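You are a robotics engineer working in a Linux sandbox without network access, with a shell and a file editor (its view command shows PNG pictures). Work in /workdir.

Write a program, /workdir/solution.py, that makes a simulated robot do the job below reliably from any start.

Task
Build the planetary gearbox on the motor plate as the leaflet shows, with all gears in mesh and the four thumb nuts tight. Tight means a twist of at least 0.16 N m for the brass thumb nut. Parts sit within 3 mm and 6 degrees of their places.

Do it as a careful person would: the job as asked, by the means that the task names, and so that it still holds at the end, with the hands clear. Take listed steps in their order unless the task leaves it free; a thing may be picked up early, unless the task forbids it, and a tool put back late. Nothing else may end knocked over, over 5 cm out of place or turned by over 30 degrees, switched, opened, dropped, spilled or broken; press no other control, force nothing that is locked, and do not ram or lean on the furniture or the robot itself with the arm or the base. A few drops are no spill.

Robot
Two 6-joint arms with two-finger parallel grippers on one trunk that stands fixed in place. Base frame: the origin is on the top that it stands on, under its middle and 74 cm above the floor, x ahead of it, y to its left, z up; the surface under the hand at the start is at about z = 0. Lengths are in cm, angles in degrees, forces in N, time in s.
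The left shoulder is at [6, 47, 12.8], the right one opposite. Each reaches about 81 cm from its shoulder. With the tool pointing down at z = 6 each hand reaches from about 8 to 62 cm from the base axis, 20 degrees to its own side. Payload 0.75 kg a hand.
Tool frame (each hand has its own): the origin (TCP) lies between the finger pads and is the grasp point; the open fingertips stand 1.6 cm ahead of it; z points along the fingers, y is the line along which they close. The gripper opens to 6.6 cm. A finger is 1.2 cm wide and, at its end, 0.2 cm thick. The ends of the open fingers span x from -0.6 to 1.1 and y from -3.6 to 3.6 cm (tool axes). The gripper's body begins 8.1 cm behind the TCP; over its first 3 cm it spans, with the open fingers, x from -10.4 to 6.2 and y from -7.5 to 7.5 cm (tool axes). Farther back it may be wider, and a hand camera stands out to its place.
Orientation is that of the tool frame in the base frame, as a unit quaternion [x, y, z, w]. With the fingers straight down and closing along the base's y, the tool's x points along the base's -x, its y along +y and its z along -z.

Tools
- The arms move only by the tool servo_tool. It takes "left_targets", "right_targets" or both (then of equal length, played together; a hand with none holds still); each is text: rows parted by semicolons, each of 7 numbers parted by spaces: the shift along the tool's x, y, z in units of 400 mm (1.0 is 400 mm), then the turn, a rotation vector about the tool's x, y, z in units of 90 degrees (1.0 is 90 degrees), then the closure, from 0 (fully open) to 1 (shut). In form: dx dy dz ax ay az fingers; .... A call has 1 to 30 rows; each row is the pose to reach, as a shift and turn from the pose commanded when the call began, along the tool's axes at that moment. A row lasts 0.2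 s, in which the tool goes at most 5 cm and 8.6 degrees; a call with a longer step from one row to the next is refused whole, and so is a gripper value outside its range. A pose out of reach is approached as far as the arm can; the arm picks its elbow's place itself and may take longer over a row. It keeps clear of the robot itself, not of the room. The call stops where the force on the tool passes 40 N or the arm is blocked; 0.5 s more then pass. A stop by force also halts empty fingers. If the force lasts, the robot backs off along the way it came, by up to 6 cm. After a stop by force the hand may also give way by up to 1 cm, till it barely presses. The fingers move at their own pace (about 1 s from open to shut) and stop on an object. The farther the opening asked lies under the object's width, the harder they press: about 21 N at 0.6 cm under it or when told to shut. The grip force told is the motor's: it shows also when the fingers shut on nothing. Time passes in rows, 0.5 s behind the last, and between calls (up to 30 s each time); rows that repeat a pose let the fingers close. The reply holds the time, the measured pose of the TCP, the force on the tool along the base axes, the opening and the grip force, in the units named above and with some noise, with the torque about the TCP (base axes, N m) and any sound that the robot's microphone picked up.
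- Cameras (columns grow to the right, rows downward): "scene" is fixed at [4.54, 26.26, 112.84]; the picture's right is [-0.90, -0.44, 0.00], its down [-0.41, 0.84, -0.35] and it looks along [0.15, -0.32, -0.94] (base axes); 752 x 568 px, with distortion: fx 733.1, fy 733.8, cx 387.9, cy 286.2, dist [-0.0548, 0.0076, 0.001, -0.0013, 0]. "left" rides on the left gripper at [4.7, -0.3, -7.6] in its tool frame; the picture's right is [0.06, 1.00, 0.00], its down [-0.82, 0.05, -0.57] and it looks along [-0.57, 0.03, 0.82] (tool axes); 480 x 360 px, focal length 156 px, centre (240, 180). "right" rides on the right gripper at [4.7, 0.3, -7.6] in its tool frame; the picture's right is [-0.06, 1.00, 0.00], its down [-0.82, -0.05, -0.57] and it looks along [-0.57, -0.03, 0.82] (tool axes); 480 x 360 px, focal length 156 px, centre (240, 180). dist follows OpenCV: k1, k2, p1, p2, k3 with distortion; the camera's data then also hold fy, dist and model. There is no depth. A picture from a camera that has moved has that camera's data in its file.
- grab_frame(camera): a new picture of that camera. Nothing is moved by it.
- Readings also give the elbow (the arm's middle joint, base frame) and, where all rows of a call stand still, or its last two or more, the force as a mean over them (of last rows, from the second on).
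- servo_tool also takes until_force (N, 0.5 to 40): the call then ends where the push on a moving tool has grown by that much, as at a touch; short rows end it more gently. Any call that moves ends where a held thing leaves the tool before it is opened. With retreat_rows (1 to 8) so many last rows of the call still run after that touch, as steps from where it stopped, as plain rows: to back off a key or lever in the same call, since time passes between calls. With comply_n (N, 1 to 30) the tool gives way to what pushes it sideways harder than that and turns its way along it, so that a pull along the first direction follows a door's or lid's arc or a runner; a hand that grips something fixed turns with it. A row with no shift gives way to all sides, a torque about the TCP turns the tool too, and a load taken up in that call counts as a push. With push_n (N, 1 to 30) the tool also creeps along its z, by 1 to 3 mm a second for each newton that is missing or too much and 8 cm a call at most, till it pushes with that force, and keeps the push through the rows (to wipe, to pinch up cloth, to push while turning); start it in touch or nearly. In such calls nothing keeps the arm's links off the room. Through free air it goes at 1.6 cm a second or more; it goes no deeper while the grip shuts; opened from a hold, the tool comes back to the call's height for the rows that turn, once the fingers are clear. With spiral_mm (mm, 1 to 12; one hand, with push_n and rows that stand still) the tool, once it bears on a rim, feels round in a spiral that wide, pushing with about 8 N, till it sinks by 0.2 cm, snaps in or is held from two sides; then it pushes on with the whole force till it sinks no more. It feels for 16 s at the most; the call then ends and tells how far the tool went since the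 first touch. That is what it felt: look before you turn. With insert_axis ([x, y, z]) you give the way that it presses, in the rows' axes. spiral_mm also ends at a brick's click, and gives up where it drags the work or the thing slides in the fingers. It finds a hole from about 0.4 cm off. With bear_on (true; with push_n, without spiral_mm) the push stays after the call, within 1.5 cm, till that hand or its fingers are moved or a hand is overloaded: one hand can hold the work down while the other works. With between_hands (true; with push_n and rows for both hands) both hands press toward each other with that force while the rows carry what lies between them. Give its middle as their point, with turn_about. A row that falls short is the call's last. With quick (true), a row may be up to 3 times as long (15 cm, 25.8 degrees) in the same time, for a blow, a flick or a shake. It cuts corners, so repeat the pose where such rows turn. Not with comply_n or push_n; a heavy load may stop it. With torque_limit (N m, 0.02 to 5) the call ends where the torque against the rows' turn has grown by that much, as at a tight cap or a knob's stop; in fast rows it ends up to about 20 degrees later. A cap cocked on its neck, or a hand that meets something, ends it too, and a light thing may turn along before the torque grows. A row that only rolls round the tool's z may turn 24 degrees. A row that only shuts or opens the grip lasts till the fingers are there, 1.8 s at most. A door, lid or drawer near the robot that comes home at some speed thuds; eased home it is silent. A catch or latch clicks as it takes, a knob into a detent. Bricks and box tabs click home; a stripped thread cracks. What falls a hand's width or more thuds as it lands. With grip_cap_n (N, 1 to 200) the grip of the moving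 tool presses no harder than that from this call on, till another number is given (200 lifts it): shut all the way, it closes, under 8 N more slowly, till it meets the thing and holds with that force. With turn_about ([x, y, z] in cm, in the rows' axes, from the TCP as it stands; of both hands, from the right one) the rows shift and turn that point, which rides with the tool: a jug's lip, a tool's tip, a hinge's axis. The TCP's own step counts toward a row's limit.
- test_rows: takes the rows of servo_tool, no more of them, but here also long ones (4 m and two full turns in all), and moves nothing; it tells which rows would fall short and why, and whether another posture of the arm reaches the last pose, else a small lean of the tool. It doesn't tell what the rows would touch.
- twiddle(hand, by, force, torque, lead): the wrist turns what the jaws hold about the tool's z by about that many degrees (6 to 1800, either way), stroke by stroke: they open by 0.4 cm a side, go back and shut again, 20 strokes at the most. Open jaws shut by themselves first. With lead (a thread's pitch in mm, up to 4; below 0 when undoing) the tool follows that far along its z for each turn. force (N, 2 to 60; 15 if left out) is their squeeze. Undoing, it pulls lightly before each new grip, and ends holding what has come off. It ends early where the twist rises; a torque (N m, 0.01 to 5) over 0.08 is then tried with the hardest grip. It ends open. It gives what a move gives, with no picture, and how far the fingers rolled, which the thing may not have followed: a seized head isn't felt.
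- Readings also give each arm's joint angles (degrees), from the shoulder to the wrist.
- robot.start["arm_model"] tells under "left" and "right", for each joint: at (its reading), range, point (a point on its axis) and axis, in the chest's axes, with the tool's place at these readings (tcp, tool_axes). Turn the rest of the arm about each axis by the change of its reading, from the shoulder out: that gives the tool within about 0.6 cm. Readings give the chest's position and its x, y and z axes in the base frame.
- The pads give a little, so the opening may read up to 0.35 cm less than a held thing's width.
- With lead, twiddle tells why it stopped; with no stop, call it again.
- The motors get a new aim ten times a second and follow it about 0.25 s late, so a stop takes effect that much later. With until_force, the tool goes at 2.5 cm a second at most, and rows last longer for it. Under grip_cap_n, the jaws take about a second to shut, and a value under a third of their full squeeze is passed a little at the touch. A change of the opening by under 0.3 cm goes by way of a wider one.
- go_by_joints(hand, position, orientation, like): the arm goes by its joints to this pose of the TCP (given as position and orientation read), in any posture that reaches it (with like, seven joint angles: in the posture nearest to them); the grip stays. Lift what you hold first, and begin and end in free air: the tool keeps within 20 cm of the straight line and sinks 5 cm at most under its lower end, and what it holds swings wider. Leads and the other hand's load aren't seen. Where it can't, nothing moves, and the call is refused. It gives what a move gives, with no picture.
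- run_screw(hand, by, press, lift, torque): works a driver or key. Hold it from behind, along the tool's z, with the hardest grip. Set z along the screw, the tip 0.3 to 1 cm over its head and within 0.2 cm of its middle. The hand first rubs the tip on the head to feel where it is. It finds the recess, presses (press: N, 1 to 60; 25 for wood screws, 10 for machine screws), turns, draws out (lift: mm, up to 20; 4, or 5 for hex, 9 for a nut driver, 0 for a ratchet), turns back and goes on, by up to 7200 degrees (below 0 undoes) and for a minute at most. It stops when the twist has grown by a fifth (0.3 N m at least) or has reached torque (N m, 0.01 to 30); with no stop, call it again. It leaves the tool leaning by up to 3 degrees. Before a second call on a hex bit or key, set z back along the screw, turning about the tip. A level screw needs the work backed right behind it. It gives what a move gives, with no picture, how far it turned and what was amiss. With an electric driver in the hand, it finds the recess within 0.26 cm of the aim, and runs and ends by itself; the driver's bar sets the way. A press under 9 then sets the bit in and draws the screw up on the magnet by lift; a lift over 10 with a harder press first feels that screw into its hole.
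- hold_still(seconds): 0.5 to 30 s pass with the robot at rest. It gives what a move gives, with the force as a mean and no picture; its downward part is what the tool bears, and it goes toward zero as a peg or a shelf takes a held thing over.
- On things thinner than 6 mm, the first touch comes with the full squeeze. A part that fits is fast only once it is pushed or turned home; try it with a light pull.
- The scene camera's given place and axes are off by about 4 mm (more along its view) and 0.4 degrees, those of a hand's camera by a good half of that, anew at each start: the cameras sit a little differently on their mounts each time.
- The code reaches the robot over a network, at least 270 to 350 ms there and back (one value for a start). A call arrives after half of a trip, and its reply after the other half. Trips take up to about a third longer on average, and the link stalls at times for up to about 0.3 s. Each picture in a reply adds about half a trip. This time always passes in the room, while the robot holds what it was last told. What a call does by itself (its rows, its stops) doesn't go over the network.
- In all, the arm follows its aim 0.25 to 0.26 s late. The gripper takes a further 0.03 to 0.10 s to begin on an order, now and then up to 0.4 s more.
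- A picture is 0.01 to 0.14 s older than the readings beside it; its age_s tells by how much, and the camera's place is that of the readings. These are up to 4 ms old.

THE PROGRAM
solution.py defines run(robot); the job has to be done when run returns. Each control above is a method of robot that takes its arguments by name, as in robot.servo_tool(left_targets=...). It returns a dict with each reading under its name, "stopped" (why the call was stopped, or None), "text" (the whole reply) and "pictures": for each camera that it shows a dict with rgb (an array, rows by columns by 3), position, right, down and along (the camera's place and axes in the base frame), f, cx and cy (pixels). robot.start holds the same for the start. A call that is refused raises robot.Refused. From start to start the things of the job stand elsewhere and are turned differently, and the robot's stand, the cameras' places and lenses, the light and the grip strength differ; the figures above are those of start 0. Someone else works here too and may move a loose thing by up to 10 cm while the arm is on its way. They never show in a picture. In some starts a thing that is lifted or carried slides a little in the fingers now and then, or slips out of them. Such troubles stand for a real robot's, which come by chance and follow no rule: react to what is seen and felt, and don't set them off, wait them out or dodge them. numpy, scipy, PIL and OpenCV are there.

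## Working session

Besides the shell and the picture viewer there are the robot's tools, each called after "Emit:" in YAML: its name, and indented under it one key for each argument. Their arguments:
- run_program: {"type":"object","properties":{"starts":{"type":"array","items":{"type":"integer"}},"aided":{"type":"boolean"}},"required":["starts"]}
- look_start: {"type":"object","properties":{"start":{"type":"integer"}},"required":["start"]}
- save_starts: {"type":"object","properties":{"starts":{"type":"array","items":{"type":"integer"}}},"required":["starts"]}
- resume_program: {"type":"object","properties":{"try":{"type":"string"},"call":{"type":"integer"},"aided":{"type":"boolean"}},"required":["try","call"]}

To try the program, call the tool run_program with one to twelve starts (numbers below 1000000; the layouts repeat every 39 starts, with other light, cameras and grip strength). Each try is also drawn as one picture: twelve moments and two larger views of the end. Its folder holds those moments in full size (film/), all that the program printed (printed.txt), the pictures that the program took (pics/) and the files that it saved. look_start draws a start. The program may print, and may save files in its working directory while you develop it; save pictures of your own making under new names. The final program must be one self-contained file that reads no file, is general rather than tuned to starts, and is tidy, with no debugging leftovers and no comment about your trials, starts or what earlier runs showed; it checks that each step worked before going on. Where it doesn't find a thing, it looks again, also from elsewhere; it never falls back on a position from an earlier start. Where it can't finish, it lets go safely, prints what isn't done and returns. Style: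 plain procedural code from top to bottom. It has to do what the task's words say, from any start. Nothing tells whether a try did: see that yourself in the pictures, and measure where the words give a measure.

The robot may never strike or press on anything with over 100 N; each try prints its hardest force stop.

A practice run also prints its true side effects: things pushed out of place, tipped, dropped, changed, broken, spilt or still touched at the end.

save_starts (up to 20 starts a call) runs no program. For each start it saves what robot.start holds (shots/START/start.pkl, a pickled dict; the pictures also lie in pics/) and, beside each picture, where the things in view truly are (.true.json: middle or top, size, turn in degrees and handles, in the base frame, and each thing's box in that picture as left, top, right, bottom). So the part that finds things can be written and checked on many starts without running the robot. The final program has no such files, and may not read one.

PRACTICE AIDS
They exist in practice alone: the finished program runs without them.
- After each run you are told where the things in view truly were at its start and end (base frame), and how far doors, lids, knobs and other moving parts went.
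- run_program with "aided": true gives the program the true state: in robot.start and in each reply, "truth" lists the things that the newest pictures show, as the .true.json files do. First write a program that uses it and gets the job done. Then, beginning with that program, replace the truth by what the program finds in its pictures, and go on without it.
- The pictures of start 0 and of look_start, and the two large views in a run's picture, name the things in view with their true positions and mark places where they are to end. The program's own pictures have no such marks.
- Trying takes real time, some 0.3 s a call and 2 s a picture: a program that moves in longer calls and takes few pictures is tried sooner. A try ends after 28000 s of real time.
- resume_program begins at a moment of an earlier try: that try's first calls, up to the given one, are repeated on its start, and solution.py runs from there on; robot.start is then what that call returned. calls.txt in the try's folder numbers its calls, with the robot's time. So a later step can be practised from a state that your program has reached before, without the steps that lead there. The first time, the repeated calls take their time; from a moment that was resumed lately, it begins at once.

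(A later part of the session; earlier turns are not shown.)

View /workdir/view/a.png

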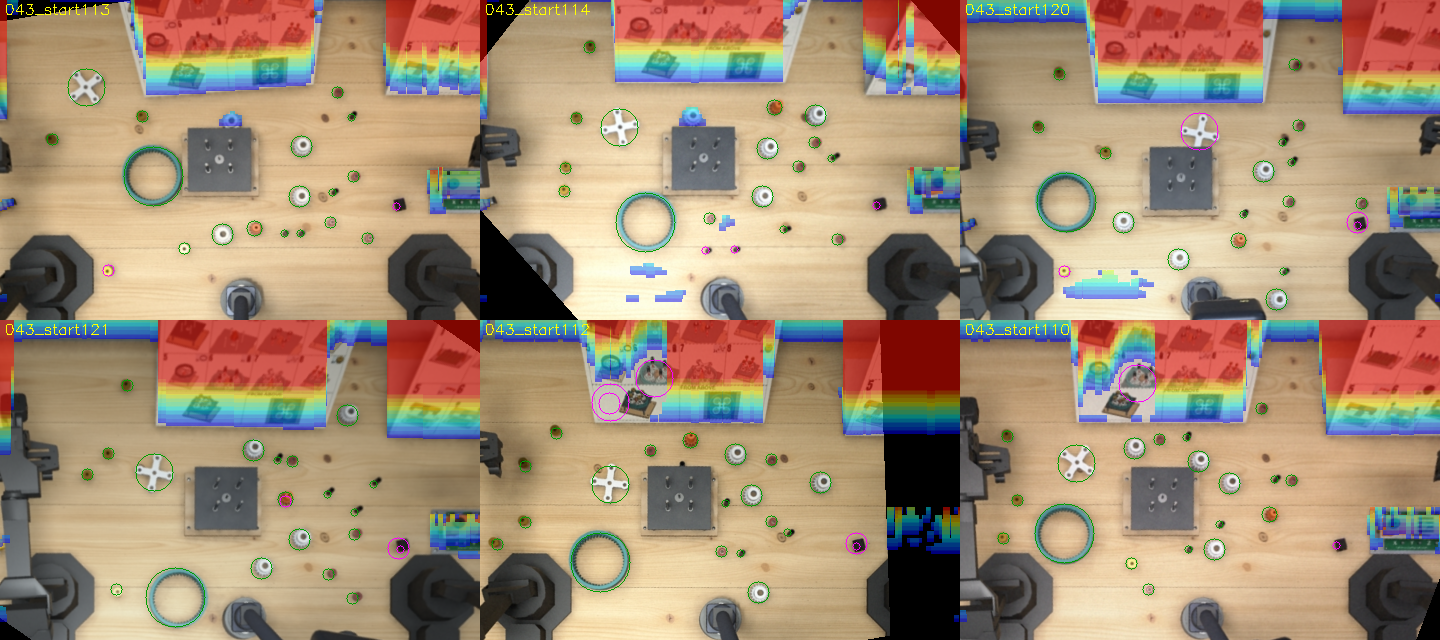

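```bash
cd /workdir && wc -l src/*.py && cat mk.sh final.sh && cat exp/full.py && cat src/a_base.py src/b_move.py
```

```text
  191 src/a_base.py
  178 src/b_move.py
  177 src/c_sight.py
  140 src/d_parts.py
   44 src/devlib.py
  212 src/e_survey.py
  237 src/f_plan.py
  103 src/g_start.py
   79 src/g_stray.py
  467 src/h_job.py
   46 src/z_dev.py
 1874 total
#!/bin/bash
cd /workdir; cat src/[a-y]_*.py "$@" src/z_dev.py > solution.py; python -m py_compile solution.py
#!/bin/bash
cd /workdir; cat src/[a-h]_*.py | grep -vE '^\s*say\(' > solution.py; python -m py_compile solution.py && wc -l solution.py

def main(robot):
    _run(robot)
"""Builds the planetary gearbox on the motor plate. Lengths are in cm, angles in radians."""
import cv2
import numpy as np
from scipy.spatial.transform import Rotation

HANDS = ('left', 'right')
DEG = np.pi / 180
UP = np.array([0.0, 0.0, 1.0])

# The arm and its gripper.
UPPER_ARM, FOREARM, WRIST_TO_TCP, ELBOW_BEND = 30.59, 30.0, 19.973, 11.31 * DEG
FOOT_RADIUS, FOOT_TOP = 11.3, 8.9  # the robot keeps its hands out of this space round each arm's foot
FULL_OPENING = 6.6
TIP = 1.58
FINGER_EDGES = np.array([[[0.788, 0.117, 1.819], [1.899, 2.462, -3.686]],
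                         [[-2.987, 0.795, -6.238], [-0.311, 0.054, 1.041]]])
FINGER_CORNERS = np.array([[0.86, 0.0, 1.6], [-0.15, 0.0, 1.6], [0.86, 0.22, 1.6], [2.0, 2.5, -3.8],
                           [1.9, 0.6, -3.8], [-2.8, 0.7, -5.6], [-2.4, 0.9, -7.0], [-2.4, 2.5, -7.0]])
FINGER_BOSS = np.array([[2.05 + 0.95 * np.cos(a), y, -5.0 + 0.95 * np.sin(a)]
                        for a in np.arange(8) * np.pi / 4 for y in (0.7, 2.6)]
                       + [[x, y, z] for x, z in ((2.0, -6.8), (-2.4, -7.0), (-2.6, -5.6)) for y in (0.8, 2.6)])

# The motor plate on its board; the pins' top is measured from the plate.
PLATE_HALF, PLATE_THICK, PLATE_TOP, BOARD_HALF = 7.46, 0.47, 5.75, (7.8, 9.6)
ORBIT, PIN_TOP, TOOTH_TOP = 3.75, 5.66, 1.2

# The parts, in the leaflet's order. profile: radii and heights; filled: the share of its outline that has its colour;
# grip: the fingertips' height, the place along the pads, the width; entry and seat: heights of its foot over the plate;
# rests: the tilts, in degrees, in which it may lie after a fall; waist: the height and width at which it is then taken.
PARTS = {
    'sun': dict(count=1, height=3.3, profile=[(1.7, 0), (1.7, 1.2), (0.94, 3.3)], filled=(0.3, 2),
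                grip=(1.8, 0.3, 1.9), entry=2.25, seat=0.17, teeth=12, pitch_radius=1.5, rests=(108,), waist=(2.4, 1.9)),
    'bearing': dict(count=4, height=1.1, profile=[(1.1, 0), (1.1, 1.1)], filled=(0.2, 2),
                    grip=(0.2, 0.3, 2.2), entry=PIN_TOP, seat=0.22, rests=(90,), waist=(0.6, 2.2)),
    'planet': dict(count=4, height=2.3, profile=[(2.45, 0), (2.45, 1.2), (1.48, 2.3)], filled=(0.3, 2),
                   grip=(1.42, 0.3, 3.0), entry=1.35, seat=0.22, teeth=18, pitch_radius=2.25, rests=(90, 180), waist=(0.6, 4.9)),
    'ring': dict(count=1, height=2.4, profile=[(7.15, 0), (7.15, 2.4)], filled=(0.1, 0.7),
                 grip=(1.62, 0.3, 0.85), entry=1.35, seat=0.0, teeth=48, pitch_radius=6.0),
    'spacer': dict(count=4, height=2.6, profile=[(0.65, 0), (0.65, 2.6)], filled=(0.3, 2),
                   grip=(1.5, 0.3, 1.3), entry=PIN_TOP, seat=1.32, rests=(90,), waist=(1.55, 1.3)),
    'brace': dict(count=1, height=1.0, profile=[(4.3, 0), (4.3, 1.0)], filled=(0.2, 0.8),
                  grip=(0.2, 0.35, 3.45), entry=PIN_TOP, seat=3.9),
    'nut': dict(count=4, height=1.7, profile=[(0.8, 0), (1.2, 0.72), (1.2, 1.7)], filled=(0.2, 2),
                grip=(0.7, 0.1, 2.35), entry=PIN_TOP, seat=4.92, rests=(57, 90, 180), waist=(1.1, 2.35))}
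RING_WALL = 6.72

ARM = {hand: {} for hand in HANDS}
JOB = {}


# ---------------------------------------------------------------- geometry

def rot_y(angle):
    c, s = np.cos(angle), np.sin(angle)
    return np.array([[c, 0, s], [0, 1, 0], [-s, 0, c]])


def rot_z(angle):
    c, s = np.cos(angle), np.sin(angle)
    return np.array([[c, -s, 0], [s, c, 0], [0, 0, 1]])


def pose(rotation, position):
    out = np.eye(4)
    out[:3, :3], out[:3, 3] = rotation, position
    return out


def invert(frame):
    return pose(frame[:3, :3].T, -frame[:3, :3].T @ frame[:3, 3])


def apply(frame, points):
    return np.asarray(points, float) @ frame[:3, :3].T + frame[:3, 3]


def twist(six):
    """The pose given by a rotation vector and a shift."""
    return pose(cv2.Rodrigues(np.array(six[:3], float))[0], six[3:])


def untwist(frame):
    m = frame[:3, :3]
    axis = np.array([m[2, 1] - m[1, 2], m[0, 2] - m[2, 0], m[1, 0] - m[0, 1]]) / 2
    sine = np.sqrt(axis @ axis) + 1e-12
    return np.concatenate([axis * np.arctan2(sine, (m.trace() - 1) / 2) / sine, frame[:3, 3]])


def wrap(angle, period=2 * np.pi):
    return (angle + period / 2) % period - period / 2


def polar(radius, angle, z=0.0):
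    return np.stack(np.broadcast_arrays(radius * np.cos(angle), radius * np.sin(angle), z), -1)


def facing(yaw, lean=0.0):
    """Fingers down, the camera looking toward yaw, the fingertips swung ahead by lean."""
    return rot_z(yaw) @ rot_y(np.pi - lean)


def solve(residuals, x, rounds):
    """Gauss-Newton steps; gives the solution and its information matrix."""
    for _ in range(rounds):
        r = residuals(x)
        slopes = np.stack([(residuals(x + step) - r) / 1e-5 for step in np.eye(len(x)) * 1e-5], 1)
        information = slopes.T @ slopes
        x = x - np.linalg.solve(information, slopes.T @ r)
    return x, information


# ---------------------------------------------------------------- the arm's model

def forward(hand, q):
    base = rot_z(q[0])
    forearm = base @ rot_y(q[1] + q[2])
    tool = forearm @ rot_z(q[3]) @ rot_y(q[4]) @ rot_z(q[5])
    elbow = ARM[hand]['shoulder'] + UPPER_ARM * base @ rot_y(q[1] + ELBOW_BEND)[:, 2]
    return pose(tool, elbow + FOREARM * forearm[:, 2] + WRIST_TO_TCP * tool[:, 2])


def inverse(hand, tool):
    """Joint angles with the elbow up; a pose out of reach gives the stretched arm."""
    wrist = tool[:3, 3] - WRIST_TO_TCP * tool[:3, 2] - ARM[hand]['shoulder']
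    span = np.clip(np.linalg.norm(wrist), 1, UPPER_ARM + FOREARM - 1e-6)
    heading, slope = np.arctan2(wrist[1], wrist[0]), np.arctan2(np.hypot(*wrist[:2]), wrist[2])
    upper = slope - np.arccos((UPPER_ARM ** 2 + span ** 2 - FOREARM ** 2) / (2 * UPPER_ARM * span)) - ELBOW_BEND
    fore = slope + np.arccos((FOREARM ** 2 + span ** 2 - UPPER_ARM ** 2) / (2 * FOREARM * span))
    m = (rot_z(heading) @ rot_y(fore)).T @ tool[:3, :3]
    return np.array([heading, upper, fore - upper, np.arctan2(m[1, 2], m[0, 2]),
                     np.arccos(np.clip(m[2, 2], -1, 1)), np.arctan2(m[2, 1], -m[2, 0])])


# An arm's errors: six joint offsets, four sags under weight, the stand's tilt and shift, the camera's seat.
ERROR_SPREAD = np.r_[[2.5 * DEG] * 6, [0.2 * DEG] * 4, [0.3 * DEG] * 2, [0.15] * 2, [0.15 * DEG] * 3, [0.06] * 3]


def joint_errors(q, errors):
    upper, fore = np.sin(q[1] + ELBOW_BEND), np.sin(q[1] + q[2])
    roll = -fore * np.sin(q[3]) * np.sin(q[4])
    pitch = fore * np.cos(q[3]) * np.cos(q[4]) + np.cos(q[1] + q[2]) * np.sin(q[4])
    return errors[:6] + np.r_[0, errors[6:10] * [upper + 0.6 * fore, fore, roll, pitch], 0]


def stand(hand, errors):
    tilt, shoulder = twist(np.r_[errors[10:12], 0, errors[12:14], 0]), ARM[hand]['shoulder']
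    tilt[:3, 3] += shoulder - tilt[:3, :3] @ shoulder
    return tilt


def true_tool(hand, q, errors=None):
    """Where the tool really is when its joints read q."""
    errors = ARM[hand]['errors'] if errors is None else errors
    return stand(hand, errors) @ forward(hand, q + joint_errors(q, errors))


def joints_for(hand, tool):
    """The joint readings at which the tool really has this pose."""
    errors = ARM[hand]['errors']
    q = inverse(hand, invert(stand(hand, errors)) @ tool)
    return q - joint_errors(q - errors[:6], errors)


def camera_mount(hand, errors=None):
    errors = ARM[hand]['errors'] if errors is None else errors
    return ARM[hand]['mount'] @ twist(errors[14:])


def read_pose(reply, hand):
    return pose(Rotation.from_quat(reply[hand + '_orientation']).as_matrix(), reply[hand + '_position'])


def given_camera(picture):
    axes = np.stack([picture['right'], picture['down'], picture['along']], 1)
    return pose(Rotation.from_matrix(axes).as_matrix(), picture['position'])


def set_up(robot):
    JOB.update(robot=robot, sightings=[], plate=None, wood={}, parts=[], built=[], placers=[], lost=[], room=None, busy=None)
    for hand, arm in ARM.items():
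        side = -1 if hand == 'left' else 1
        arm['shoulder'] = np.add(robot.start['arm_model'][hand]['point'][1], robot.start['chest position'])
        arm['errors'] = np.zeros(len(ERROR_SPREAD))
        arm['drawn mount'] = pose(rot_z(side * 3.45 * DEG), 0) @ pose(rot_y(-35 * DEG) @ rot_z(90 * DEG), [4.708, 0, -7.6])
        arm['mount'] = arm['drawn mount']
        arm['command'] = read_pose(robot.start, hand)
        arm['q'] = inverse(hand, arm['command'])
        arm.update(closure=0.0, held=None, sure=False, stops=0)
        arm['width'] = robot.start[hand + '_grip_width']
        arm['camera shift'] = (given_camera(robot.start['pictures'][hand]) - arm['command'] @ arm['mount'])[:3, 3] * [1, 1, 0]


# ---------------------------------------------------------------- moving the arms

LONGEST_SPAN = 60.0


def tool_now(hand):
    return true_tool(hand, ARM[hand]['q'])


def shifted(frame, shift):
    return pose(frame[:3, :3], frame[:3, 3] + shift)


def take_readings(reply):
    for hand, arm in ARM.items():
        tool = read_pose(reply, hand)
        arm['q'], arm['width'] = inverse(hand, tool), reply[hand + '_grip_width']
        arm['twist'] = -tool[:3, 2] @ reply[hand + '_wrist_torque']


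def send(hand, steps, **options):
    """One call of the servo with rows of turn and shift; gives why the robot stopped short, or None."""
    arm = ARM[hand]
    rows = ';'.join(' '.join('%.6f' % value for value in (*step[3:] / 40, *step[:3] / (90 * DEG), arm['closure']))
                    for step in steps)
    reply = JOB['robot'].servo_tool(**{hand + '_targets': rows}, **options)
    take_readings(reply)
    stop = reply['stopped'] or next((key for key in reply if 'out of reach' in key), None)
    if stop:
        arm['stops'] += 1
        guess_command(hand)
    else:
        arm['command'] = arm['command'] @ twist(steps[-1])
    return stop


def play(hand, joint_rows):
    """Sends rows of commanded joint angles as tool poses; False if the robot stopped short."""
    commands = [ARM[hand]['command']]
    for q in joint_rows:
        start = commands[-1]
        step = untwist(invert(start) @ forward(hand, q))
        count = int(max(np.linalg.norm(step[:3]) / (8.3 * DEG), np.linalg.norm(step[3:]) / 4.8)) + 1
        commands += [start @ twist(step * (k + 1) / count) for k in range(count)]
    return not any(send(hand, [untwist(invert(ARM[hand]['command']) @ command) for command in commands[first:first + 20]])
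                   for first in range(1, len(commands), 20))


def roll(hand, angle, pace, **options):
    """Turns the last joint alone to this angle; gives why it stopped short, or None."""
    by = angle - inverse(hand, ARM[hand]['command'])[5]
    return send(hand, np.linspace(0, [0, 0, by, 0, 0, 0], int(abs(by) / pace) + 2)[1:], **options)


def friction_lag(q, way):
    """How far weight and friction hold each joint from its command; way is 1 or -1 as it turns, 0 at rest."""
    load = np.sin(q[1] + ELBOW_BEND) + 0.95 * np.sin(q[1] + q[2])
    return (np.array([0, 0.79 * load, 0.3, 0, 0.05, 0]) - way * np.array([0.15, 0.54 * load, 0.45, 0.15, 0.25, 0.2])) * DEG


def guess_command(hand):
    """After a stop, the pose that the arm was last told is known only from where it rests."""
    arm = ARM[hand]
    arm['command'], arm['sure'] = forward(hand, arm['q'] - friction_lag(arm['q'], 0)), False


def know_command(hand):
    """Commands the pose that the arm has, so that later rows start from a known pose."""
    arm = ARM[hand]
    if not arm['sure']:
        guess_command(hand)
        try:
            take_readings(JOB['robot'].go_by_joints(hand=hand, position=list(arm['command'][:3, 3]),
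                                                    orientation=list(Rotation.from_matrix(arm['command'][:3, :3]).as_quat())))
        except JOB['robot'].Refused:
            return
        arm['sure'] = True


def follow(hand, path):
    """Takes the joints through these readings, leading each one by what its friction holds back."""
    last, rows = ARM[hand]['q'], []
    for q in path:
        rows.append(q - friction_lag(q, np.clip((q - last) / (0.05 * DEG), -1, 1)))
        last = q
    return play(hand, rows + rows[-1:])


def glide(hand, goal, step=1.0):
    """Moves the tool in a straight line to a pose nearby."""
    start = tool_now(hand)
    way = untwist(invert(start) @ goal)
    count = int(max(np.linalg.norm(way[3:]) / step, np.linalg.norm(way[:3]) / (6 * DEG))) + 1
    return follow(hand, [joints_for(hand, start @ twist(way * (k + 1) / count)) for k in range(count)])


def fine_joints(hand, point):
    """Joint turns per cm of shift of a point of the tool, by the waist, the shoulder and the wrist's pitch alone."""
    q = ARM[hand]['q']
    slopes = np.stack([apply(true_tool(hand, q + np.eye(6)[k] * 1e-4), point) - apply(true_tool(hand, q), point)
                       for k in (0, 1, 4)], 1) / 1e-4
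    return np.eye(6)[:, [0, 1, 4]] @ np.linalg.inv(slopes)


def work_in(hand, point, goal, stir, wiggle=0.0, rows=14):
    """Lowers a point of the tool to a place below it by the shoulder alone, stirring and twisting more and more on the way."""
    q, slopes = ARM[hand]['q'], fine_joints(hand, point)
    miss, commands = goal - apply(tool_now(hand), point), []
    for k in range(1, rows + 1):
        share = min(k / 10, 1)
        aim = q + slopes @ (miss * [1, 1, share] + polar(stir * share * (k < rows), k * 2 * np.pi / 5))
        aim[5] += wiggle * k / rows * (k < rows) * np.sin(k * 2 * np.pi / 7)
        commands.append(aim - friction_lag(aim, np.array([0, 1, 0, 0, 0, 0])))
    return play(hand, commands)


def rest_at(hand, q):
    """Lets the arm come to rest at these joint readings, with its last joint as it is."""
    q = np.r_[q[:5], ARM[hand]['q'][5]]
    play(hand, [q - friction_lag(q, 0)] * 3)


def want_opening(hand, opening):
    ARM[hand]['closure'] = float(np.clip(1 - opening / FULL_OPENING, 0, 1))


def set_opening(hand, opening):
    want_opening(hand, opening)
    return play(hand, [inverse(hand, ARM[hand]['command'])] * 3)


def holds(hand):
    held = ARM[hand]['held']
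    return held is not None and held['widths'][0] < ARM[hand]['width'] < held['widths'][1]


def stance(hand, tool):
    """A pose as heading and distance from the shoulder, height, yaw from that heading, and lean."""
    x, y = tool[:2, 3] - ARM[hand]['shoulder'][:2]
    heading, yaw = np.arctan2(y, x), np.arctan2(-tool[0, 1], tool[1, 1])
    return np.array([heading, np.hypot(x, y), tool[2, 3], wrap(yaw - heading), np.arctan2(-tool[2, 0], -tool[2, 2])])


def stance_pose(hand, values):
    heading, distance, z, yaw, lean = values
    return pose(facing(heading + yaw, lean), ARM[hand]['shoulder'] * [1, 1, 0] + polar(distance, heading, z))


def span(hand, tool):
    """How far the wrist has to be from the shoulder."""
    return np.linalg.norm(tool[:3, 3] - WRIST_TO_TCP * tool[:3, 2] - ARM[hand]['shoulder'])


def within_reach(hand, tool):
    """This pose, drawn toward the shoulder as far as the arm needs it."""
    wrist = tool[:3, 3] - WRIST_TO_TCP * tool[:3, 2] - ARM[hand]['shoulder']
    share = np.sqrt(max((LONGEST_SPAN + 0.1) ** 2 - wrist[2] ** 2, 1)) / np.hypot(*wrist[:2])
    return shifted(tool, wrist * [1, 1, 0] * min(share - 1, 0))


def route(hand, start, goal, height, farthest):
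    """Up to a height, round the shoulder no farther out than given, and down."""
    ends = [stance(hand, start), stance(hand, goal)]
    raised = [np.r_[end[:2], max(end[2], height), end[3:]] for end in ends]
    drawn_in = [np.r_[end[0], min(end[1], farthest), end[2:]] for end in raised]
    corners, path = [ends[0], raised[0], *drawn_in, raised[1], ends[1]], []
    for a, b in zip(corners, corners[1:]):
        change = abs(b - a)
        count = int(np.ceil(max(np.hypot(change[0] * max(a[1], b[1]), np.hypot(change[1], change[2])) / 3.5,
                                np.hypot((b - a)[[0, 3]].sum(), change[4]) / (7.5 * DEG))))
        path += [stance_pose(hand, values) for values in np.linspace(a, b, count + 1)[1:]]
    return [within_reach(hand, tool) for tool in path[:-1] + [goal]]


def look(hand):
    return make_view(hand, JOB['robot'].grab_frame(camera=hand)['pictures'][hand])
```

```bash
cd /workdir && cat src/c_sight.py src/d_parts.py
```

```text
# ---------------------------------------------------------------- edges in the hand cameras' pictures

def project(view, camera, points):
    local = (points - camera[:3, 3]) @ camera[:3, :3]
    return local[..., :2] / np.maximum(local[..., 2:], 0.05) * view['f'] + view['centre']


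def cover(view, camera, points, margin=5):
    """Blanks the part of the picture behind the hull of these points."""
    hull = cv2.convexHull(np.clip(project(view, camera, points), -4000, 4000).round().astype(np.int32))
    mask = np.zeros(view['image'].shape[:2], np.uint8)
    cv2.fillConvexPoly(mask, hull, 1)
    cv2.polylines(mask, [hull], True, 1, margin)
    view['image'][mask > 0] = np.nan


def plain_view(name, picture):
    """A picture, freed of its lens's distortion, with its camera where the robot says it is."""
    image, f, centre = picture['rgb'].astype(np.float32), picture['f'], np.array([picture['cx'], picture['cy']])
    if picture.get('dist') is not None:
        lens = np.array([[f, 0, centre[0]], [0, picture.get('fy', f), centre[1]], [0, 0, 1]])
        image = cv2.undistort(image, lens, np.array(picture['dist'], float), None, lens * [1, f / lens[1, 1], 1])
    return {'name': name, 'image': cv2.GaussianBlur(image, (0, 0), 0.55), 'camera': given_camera(picture), 'f': f, 'centre': centre}


def place_view(view):
    """Puts a hand camera's view where the arm's errors, as known by now, say it was taken."""
    view['tool'] = true_tool(view['name'], view['q'])
    view['camera'] = view['tool'] @ camera_mount(view['name'])
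    return view


def make_view(hand, picture, fingers=False):
    arm, view = ARM[hand], plain_view(hand, picture)
    view.update(q=inverse(hand, shifted(view['camera'], -arm['camera shift']) @ invert(arm['drawn mount'])))
    place_view(view)
    for side in () if fingers else (-1, 1):
        for corners in (FINGER_CORNERS, FINGER_BOSS):
            cover(view, camera_mount(hand), (corners + [0, arm['width'] / 2, 0]) * [1, side, 1], 3)
    return view


def sample(image, pixels):
    """The picture's colours at these pixels; nan where it is blanked or ends."""
    flat = pixels.reshape(-1, pixels.shape[-2], 2).astype(np.float32)
    colours = cv2.remap(image, flat, None, cv2.INTER_LINEAR, borderValue=[np.nan] * 4)
    return colours.reshape(pixels.shape[:-1] + image.shape[2:])


def edge_normals(view, camera, edges):
    """Edges are rows of (point, tangent, colour weights); the normals point to their right."""
    pixels = project(view, camera, edges[:, :3])
    along = project(view, camera, edges[:, :3] + 1e-3 * edges[:, 3:6]) - pixels
    return pixels, along[:, ::-1] * [-1, 1] / (np.linalg.norm(along, axis=1, keepdims=True) + 1e-12)


def contrast(change, edges):
    """How strongly a change of colour across each edge is of the kind expected; any kind, if it has no weights."""
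    weights = edges[:, None, 6:]
    return np.where(weights.any(-1), (change * weights).sum(-1), np.sqrt((change ** 2).mean(-1)))


def shade_gain(colours):
    """Edges in the shade count for more, by up to three times."""
    return np.clip(120 / (np.nan_to_num(colours.mean(-1), nan=120) + 20), 1, 3)


def snap(view, camera, edges, reach):
    """For each edge point, the best edge within reach pixels across it: pixel, normal and strength."""
    pixels, normals = edge_normals(view, camera, edges)
    steps = np.arange(-reach - 1, reach + 1.01, 0.5)
    colours = sample(view['image'], pixels[:, None] + steps[:, None] * normals[:, None])
    strength = contrast(colours[:, 2:] - colours[:, :-2], edges) * shade_gain(colours[:, len(steps) // 2, None])
    steps = steps[1:-1]
    before, peak, after = strength[:, :-2], strength[:, 1:-1], strength[:, 2:]
    score = np.where((peak >= before) & (peak > after), peak, 0) * np.exp(-0.5 * (steps[1:-1] / reach) ** 2)
    rows, best = np.arange(len(edges)), score.argmax(1)
    before, peak, after = before[rows, best], peak[rows, best], after[rows, best]
    offsets = steps[1:-1][best] + np.nan_to_num(0.25 * (before - after) / np.minimum(before - 2 * peak + after, -1e-6))
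    seen = np.isfinite(strength[:, len(steps) // 2])
    return pixels + offsets[:, None] * normals, normals, np.where(seen, np.where(score[rows, best] > 0, peak, 0), -1)


def fit_edges(views, cameras, edges, x, spread, reaches, faint=6.0, prior=None):
    """Moves x, from which cameras(x) places each view's camera in the model, till the edges lie on the pictures'."""
    prior = x if prior is None else prior
    for reach in reaches:
        models = [edges(camera) for camera in cameras(x)]
        found = [snap(view, camera, model, reach) for view, camera, model in zip(views, cameras(x), models)]
        strength = np.concatenate([one[2] for one in found])

        def misses(y):
            return np.concatenate([((project(view, camera, model[:, :3]) - one[0]) * one[1]).sum(1)
                                   for view, camera, model, one in zip(views, cameras(y), models, found)])

        scale = max(reach / 5, 0.3)
        for _ in range(3):
            weights = (strength > faint) / np.hypot(scale, misses(x)) / 1.5
            x, information = solve(lambda y: np.r_[misses(y) * weights, (y - prior) / spread], x, 1)
    hits = (strength > faint) & (abs(misses(x)) < 0.8)
    return {'x': x, 'information': information, 'hits': hits, 'seen': strength >= 0,
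            'share': hits.sum() / max((strength >= 0).sum(), 1)}


def line(start, end, count, weights=(0, 0, 0)):
    points = np.linspace(start, end, 2 * count + 1)[1::2]
    return np.c_[points, np.tile(np.r_[np.subtract(end, start), weights], (count, 1))]


def circle(radius, z, count, weights=(0, 0, 0), centre=(0, 0, 0)):
    angles = np.arange(count) * 2 * np.pi / count
    return np.c_[polar(radius, angles, z) + centre, polar(1, angles + np.pi / 2), np.tile(weights, (count, 1))]


def seat_camera(hand, pictures):
    """Finds how the hand's camera sits on its mount from the edges of the open fingers."""
    arm, edges = ARM[hand], []
    for start, end in FINGER_EDGES + [0, FULL_OPENING / 2, 0]:
        start, end = start + 0.12 * (end - start), end + 0.15 * (start - end)
        edges += [line(start, end, 30, [-1, 0, 0]), line(end * [1, -1, 1], start * [1, -1, 1], 30, [-1, 0, 0])]
    views = [make_view(hand, picture, True) for picture in pictures]
    fit = fit_edges(views, lambda x: [arm['drawn mount'] @ twist(x)] * len(views), lambda camera: np.concatenate(edges),
                    np.zeros(6), np.r_[[0.15 * DEG] * 3, [0.25] * 3], (14, 8, 4, 2, 2), 15)
    arm['mount'] = arm['drawn mount'] @ twist(fit['x'])
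    return fit['share'] > 0.6


# ---------------------------------------------------------------- the plate, and the arms' errors seen against it

def plate_frame(place=None):
    x, y, yaw = JOB['plate'] if place is None else place
    return pose(rot_z(yaw), [x, y, PLATE_TOP])


def plate_edges(camera):
    """The plate's outline: the lower edge of the sides that face the camera, the upper edge of the others."""
    edges = []
    for angle in np.arange(4) * np.pi / 2:
        out, along = polar(1, angle), polar(PLATE_HALF - 0.15, angle + np.pi / 2)
        middle = out * PLATE_HALF - UP * PLATE_THICK * (camera[:3, 3] @ out > PLATE_HALF)
        edges.append(line(middle - along, middle + along, 50, [1, 0, 0]))
    return np.concatenate(edges)


def fit_plate(view, camera, reaches, spread):
    fit = fit_edges([view], lambda x: [camera @ twist(x)], plate_edges, np.zeros(6), spread, reaches, 10)
    fit['camera'] = camera @ twist(fit['x'])
    fit['sides'] = int((fit['hits'].reshape(4, -1).sum(1) >= 8).sum())
    return fit


def calibrate(rounds=4):
    """Fits both arms' errors and the plate's place to all sightings of the plate."""
    def misses(x):
        to_plate, out = invert(plate_frame(x[40:])), []
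        for sighting in JOB['sightings']:
            hand = sighting['hand']
            errors = x[20 * HANDS.index(hand):][:20]
            camera = to_plate @ true_tool(hand, sighting['q'], errors) @ camera_mount(hand, errors)
            out.append(sighting['root'] @ untwist(invert(sighting['camera']) @ camera))
        return np.array(out)

    x = np.r_[ARM['left']['errors'], ARM['right']['errors'], JOB['plate']]
    prior, spread = np.r_[np.zeros(40), JOB['plate guess']], np.r_[ERROR_SPREAD, ERROR_SPREAD, 3, 3, 0.1]
    weights = 1
    for _ in range(rounds):
        x, _ = solve(lambda y: np.r_[(y - prior) / spread, (weights * misses(y)).ravel()], x, 1)
        weights = 1 / np.sqrt(1 + (misses(x) ** 2).sum(1, keepdims=True) / 30)
    ARM['left']['errors'], ARM['right']['errors'], JOB['plate'] = x[:20], x[20:40], x[40:]


def note_sighting(view, fit):
    scatter = np.linalg.inv(fit['information']) + np.diag(np.r_[[0.06 * DEG] * 3, [0.02] * 3] ** 2)
    JOB['sightings'].append({'hand': view['name'], 'q': view['q'], 'camera': fit['camera'],
                             'root': np.linalg.cholesky(np.linalg.inv(scatter)).T})


# ---------------------------------------------------------------- the parts' outlines

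LIGHTER, REDDER, BLUER, ANY = np.full(3, 1 / 3), np.array([1, -0.5, -0.5]), np.array([0, -0.5, 1.0]), np.zeros(3)

# A part in any pose. tint: how its surroundings differ from it in colour; top and foot: the circles on its faces;
# fallen and stray: how well its outline has to fit before it counts as fallen over, or as lying on the gearbox.
SEAL = [(0.912, -REDDER), (0.6, REDDER)]
LOOKS = {
    'sun': dict(tint=np.array([-0.7, 0.3, 0.7]), top=[(0.26, LIGHTER)], foot=[(0.26, LIGHTER)], fallen=1.15, stray=0.35),
    'bearing': dict(tint=ANY, top=SEAL, foot=SEAL, fallen=1.15, stray=0.37),
    'planet': dict(tint=np.array([0.7, 0, -1]), top=[(0.75, LIGHTER), (1.48, ANY)], foot=[(1.12, LIGHTER)] * 2, fallen=1.3, stray=0.35),
    'spacer': dict(tint=LIGHTER, top=[], foot=[], fallen=1.75, stray=0.39),
    'nut': dict(tint=BLUER, top=[(0.41, LIGHTER)], foot=[(0.45, LIGHTER)], fallen=1.0, stray=0.29)}


def cylinder(camera, radius, low, high, count, weights):
    """The silhouette of a cylinder round the z axis: a half of each rim and its two sides."""
    distance, bearing, edges = np.hypot(*camera[:2, 3]), np.arctan2(camera[1, 3], camera[0, 3]), []
    for z, end in ((high, 1), (low, -1)):
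        rim, over = circle(radius, z, count, weights), np.sign(camera[2, 3] - z)
        rim[:, 3:6] *= over
        edges.append(rim[(rim[:, :2] @ camera[:2, 3] > radius ** 2) != (over == end)])
    if distance > 1.5 * radius:
        half, count = np.arccos(radius / distance), int(np.clip((high - low) * 6, 6, 12))
        edges += [line(polar(radius, bearing + half, low), polar(radius, bearing + half, high), count, weights),
                  line(polar(radius, bearing - half, high), polar(radius, bearing - half, low), count, weights)]
    return np.concatenate(edges)


def part_edges(kind, camera):
    """The edges of a part that stands at the origin, as this camera sees them."""
    top = PARTS[kind]['height']
    if kind == 'sun':
        edges = [circle(0.26, top - 0.1, 16, [1, 0, 0]), circle(0.94, top, 40)]
    elif kind == 'bearing':
        edges = [circle(0.912, top, 40, -REDDER), circle(0.6, top, 24, REDDER)]
    elif kind == 'planet':
        edges = [circle(0.75, top, 40, [0, 0, 1]), circle(1.48, top, 40)]
    elif kind == 'spacer':
        edges = [cylinder(camera, 0.65, 0, top, 32, LIGHTER), circle(0.46, top, 16, LIGHTER)]
    elif kind == 'nut':
        edges = [cylinder(camera, 1.16, 0.72, top, 32, weights) for weights in (BLUER, ANY)] + [circle(0.41, top, 32)]
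    elif kind == 'ring':
        edges = [circle(7.17, top, 120, REDDER)]
    else:
        arm = np.concatenate([circle(1.04, top, 24, centre=[ORBIT, 0, 0])[np.r_[0:9, 16:24]],
                              circle(0.42, top, 12, [0, 0, 1], [ORBIT, 0, 0]),
                              line([1.2, -0.8, top], [2.7, -0.8, top], 5), line([2.7, 0.8, top], [1.2, 0.8, top], 5)])
        edges = [np.c_[arm[:, :3] @ rot_z(angle).T, arm[:, 3:6] @ rot_z(angle).T, arm[:, 6:]] for angle in np.arange(4) * np.pi / 2]
    return np.concatenate(edges)


def outline_edges(kind, camera):
    """The silhouette and the nearer face of a part at the origin, as a camera on any side of it sees them."""
    part, looks, edges = PARTS[kind], LOOKS[kind], []
    discs = [(min(one[0], other[0]), one[1], other[1]) for one, other in zip(part['profile'], part['profile'][1:])]
    teeth_show = 'teeth' in part and abs(camera[2, 3]) > 0.7 * np.hypot(*camera[:2, 3])
    for disc in discs[int(teeth_show):]:
        outline = cylinder(camera, disc[0] - 0.02, *disc[1:], int(min(disc[0], 1.2) * 40), looks['tint'])
        rays = camera[:3, 3] - outline[:, :3]
        sight = outline[:, None, :3] + np.linspace(-3, 3, 61)[:, None] * (rays / np.linalg.norm(rays, axis=1, keepdims=True))[:, None]
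        clear = np.ones(len(outline), bool)
        for radius, low, high in set(discs) - {disc}:
            clear &= ~((np.hypot(sight[..., 0], sight[..., 1]) < radius) & (sight[..., 2] > low) & (sight[..., 2] < high)).any(1)
        edges.append(outline[clear])
    for z, end, face in ((part['height'], 1, looks['top']), (0, -1, looks['foot'])):
        if (camera[2, 3] - z) * end > 0.25 * np.hypot(*camera[:2, 3]):
            edges += [circle(radius, z, 20, weights * end) for radius, weights in face]
    return np.concatenate(edges)


def standing(x):
    """The pose of an upright part from its x, y, z and turn."""
    return pose(rot_z(x[3]), x[:3])


def resting(kind, x, tilt):
    """The pose of a part that rests with its middle over x, y on the height z, and its top tilted toward its turn."""
    lowest = min(z * np.cos(tilt) - radius * abs(np.sin(tilt)) for radius, z in PARTS[kind]['profile'])
    return standing(x) @ pose(rot_y(tilt), [-np.sin(tilt) * PARTS[kind]['height'] / 2, 0, -lowest])


def edge_scores(view, frame, edges, shifts):
    """How well a part's edges lie on the picture's, for each of these shifts of its pose."""
    camera = invert(frame) @ view['camera']
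    normals = edge_normals(view, camera, edges)[1][:, None]
    pixels = project(view, camera, edges[:, None, :3] + shifts @ frame[:3, :3])
    right, left = (sample(view['image'], pixels + side * normals) for side in (0.8, -0.8))
    return np.nan_to_num(np.tanh(contrast(right - left, edges) * shade_gain((right + left) / 2) / 40)).mean(0)


def best_match(view, kind, place, reach, turns, tilt=None):
    """Slides and turns a part's edges, or with a tilt its outline, over the picture; gives where they fit best."""
    span, best = np.arange(-reach, reach + 1e-6, 0.08), (-1, place)
    shifts = np.stack(np.meshgrid(span, span, [0]), -1).reshape(-1, 3)
    for turn in turns:
        frame = resting(kind, place + [0, 0, 0, turn], tilt or 0)
        edges = (part_edges if tilt is None else outline_edges)(kind, invert(frame) @ view['camera'])
        scores = edge_scores(view, frame, edges[::2], shifts)
        best = max(best, (scores.max(), place + np.r_[shifts[scores.argmax()], turn]), key=lambda one: one[0])
    return best[1]


def fit_part(view, kind, place, prior, spread, reaches=(3, 2, 1.5), tilt=None):
    spread = np.r_[spread, 0.2 if kind == 'brace' or np.sin(tilt or 0) > 0.1 else 1e-4]
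    return fit_edges([view], lambda x: [invert(resting(kind, x, tilt or 0)) @ view['camera']],
                     lambda camera: (part_edges if tilt is None else outline_edges)(kind, camera), place, spread, reaches, prior=prior)


def fit_held(hand, view):
    """Corrects the pose of the held part in the tool's frame; where it isn't as it was taken, tries how it may have slid."""
    held, mount = ARM[hand]['held'], camera_mount(hand)
    spread = np.r_[[1.5 * DEG] * 2, 3 * DEG if held['kind'] == 'brace' else 1e-4, 0.25, 0.1, 0.1]

    def fit_near(grip, x):
        fit = fit_edges([view], lambda y: [invert(grip @ twist(y)) @ mount], lambda camera: part_edges(held['kind'], camera),
                        x, spread, (5, 3, 2, 1.5), prior=np.zeros(6))
        return fit['share'], grip @ twist(fit['x'])

    share, grip = fit_near(held['taken'], untwist(invert(held['taken']) @ held['grip']))
    say('   held', untwist(invert(held['taken']) @ grip) * [57, 57, 57, 1, 1, 1], round(share, 2), ARM[hand]['width'])
    if share > 0.5:
        held['grip'] = grip
        return
    slides = [pose(rot_y(tilt * DEG), [x, 0, z + 1]) for x in (-0.4, 0, 0.4) for z in (-0.5, 0, 0.5) for tilt in (-8, 0, 8)]
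    share, grip = max((fit_near(slide @ shifted(held['grip'], -UP), np.zeros(6)) for slide in slides), key=lambda fit: fit[0])
    if share > 0.72:
        say('   SLID', untwist(invert(held['taken']) @ grip) * [57, 57, 57, 1, 1, 1], round(share, 2))
        held['grip'] = held['taken'] = grip


def tooth_turn(view, frame, kind):
    """How far a gear's teeth are turned in this frame."""
    teeth, colour = PARTS[kind]['teeth'], {'sun': [1, 0, -1], 'planet': [0, 0, 1], 'ring': [-1, 1, 0]}[kind]
    angles = np.arange(teeth * 12) * np.pi / 6 / teeth
    points = apply(frame, polar(PARTS[kind]['pitch_radius'] + np.array([[-0.08], [0], [0.08]]), angles, TOOTH_TOP))
    values = (sample(view['image'], project(view, view['camera'], points)) @ colour).mean(0)
    values -= np.mean([np.roll(values, k) for k in range(-6, 6)], 0)
    return np.angle(np.nansum(values * np.exp(1j * teeth * angles))) / teeth
```

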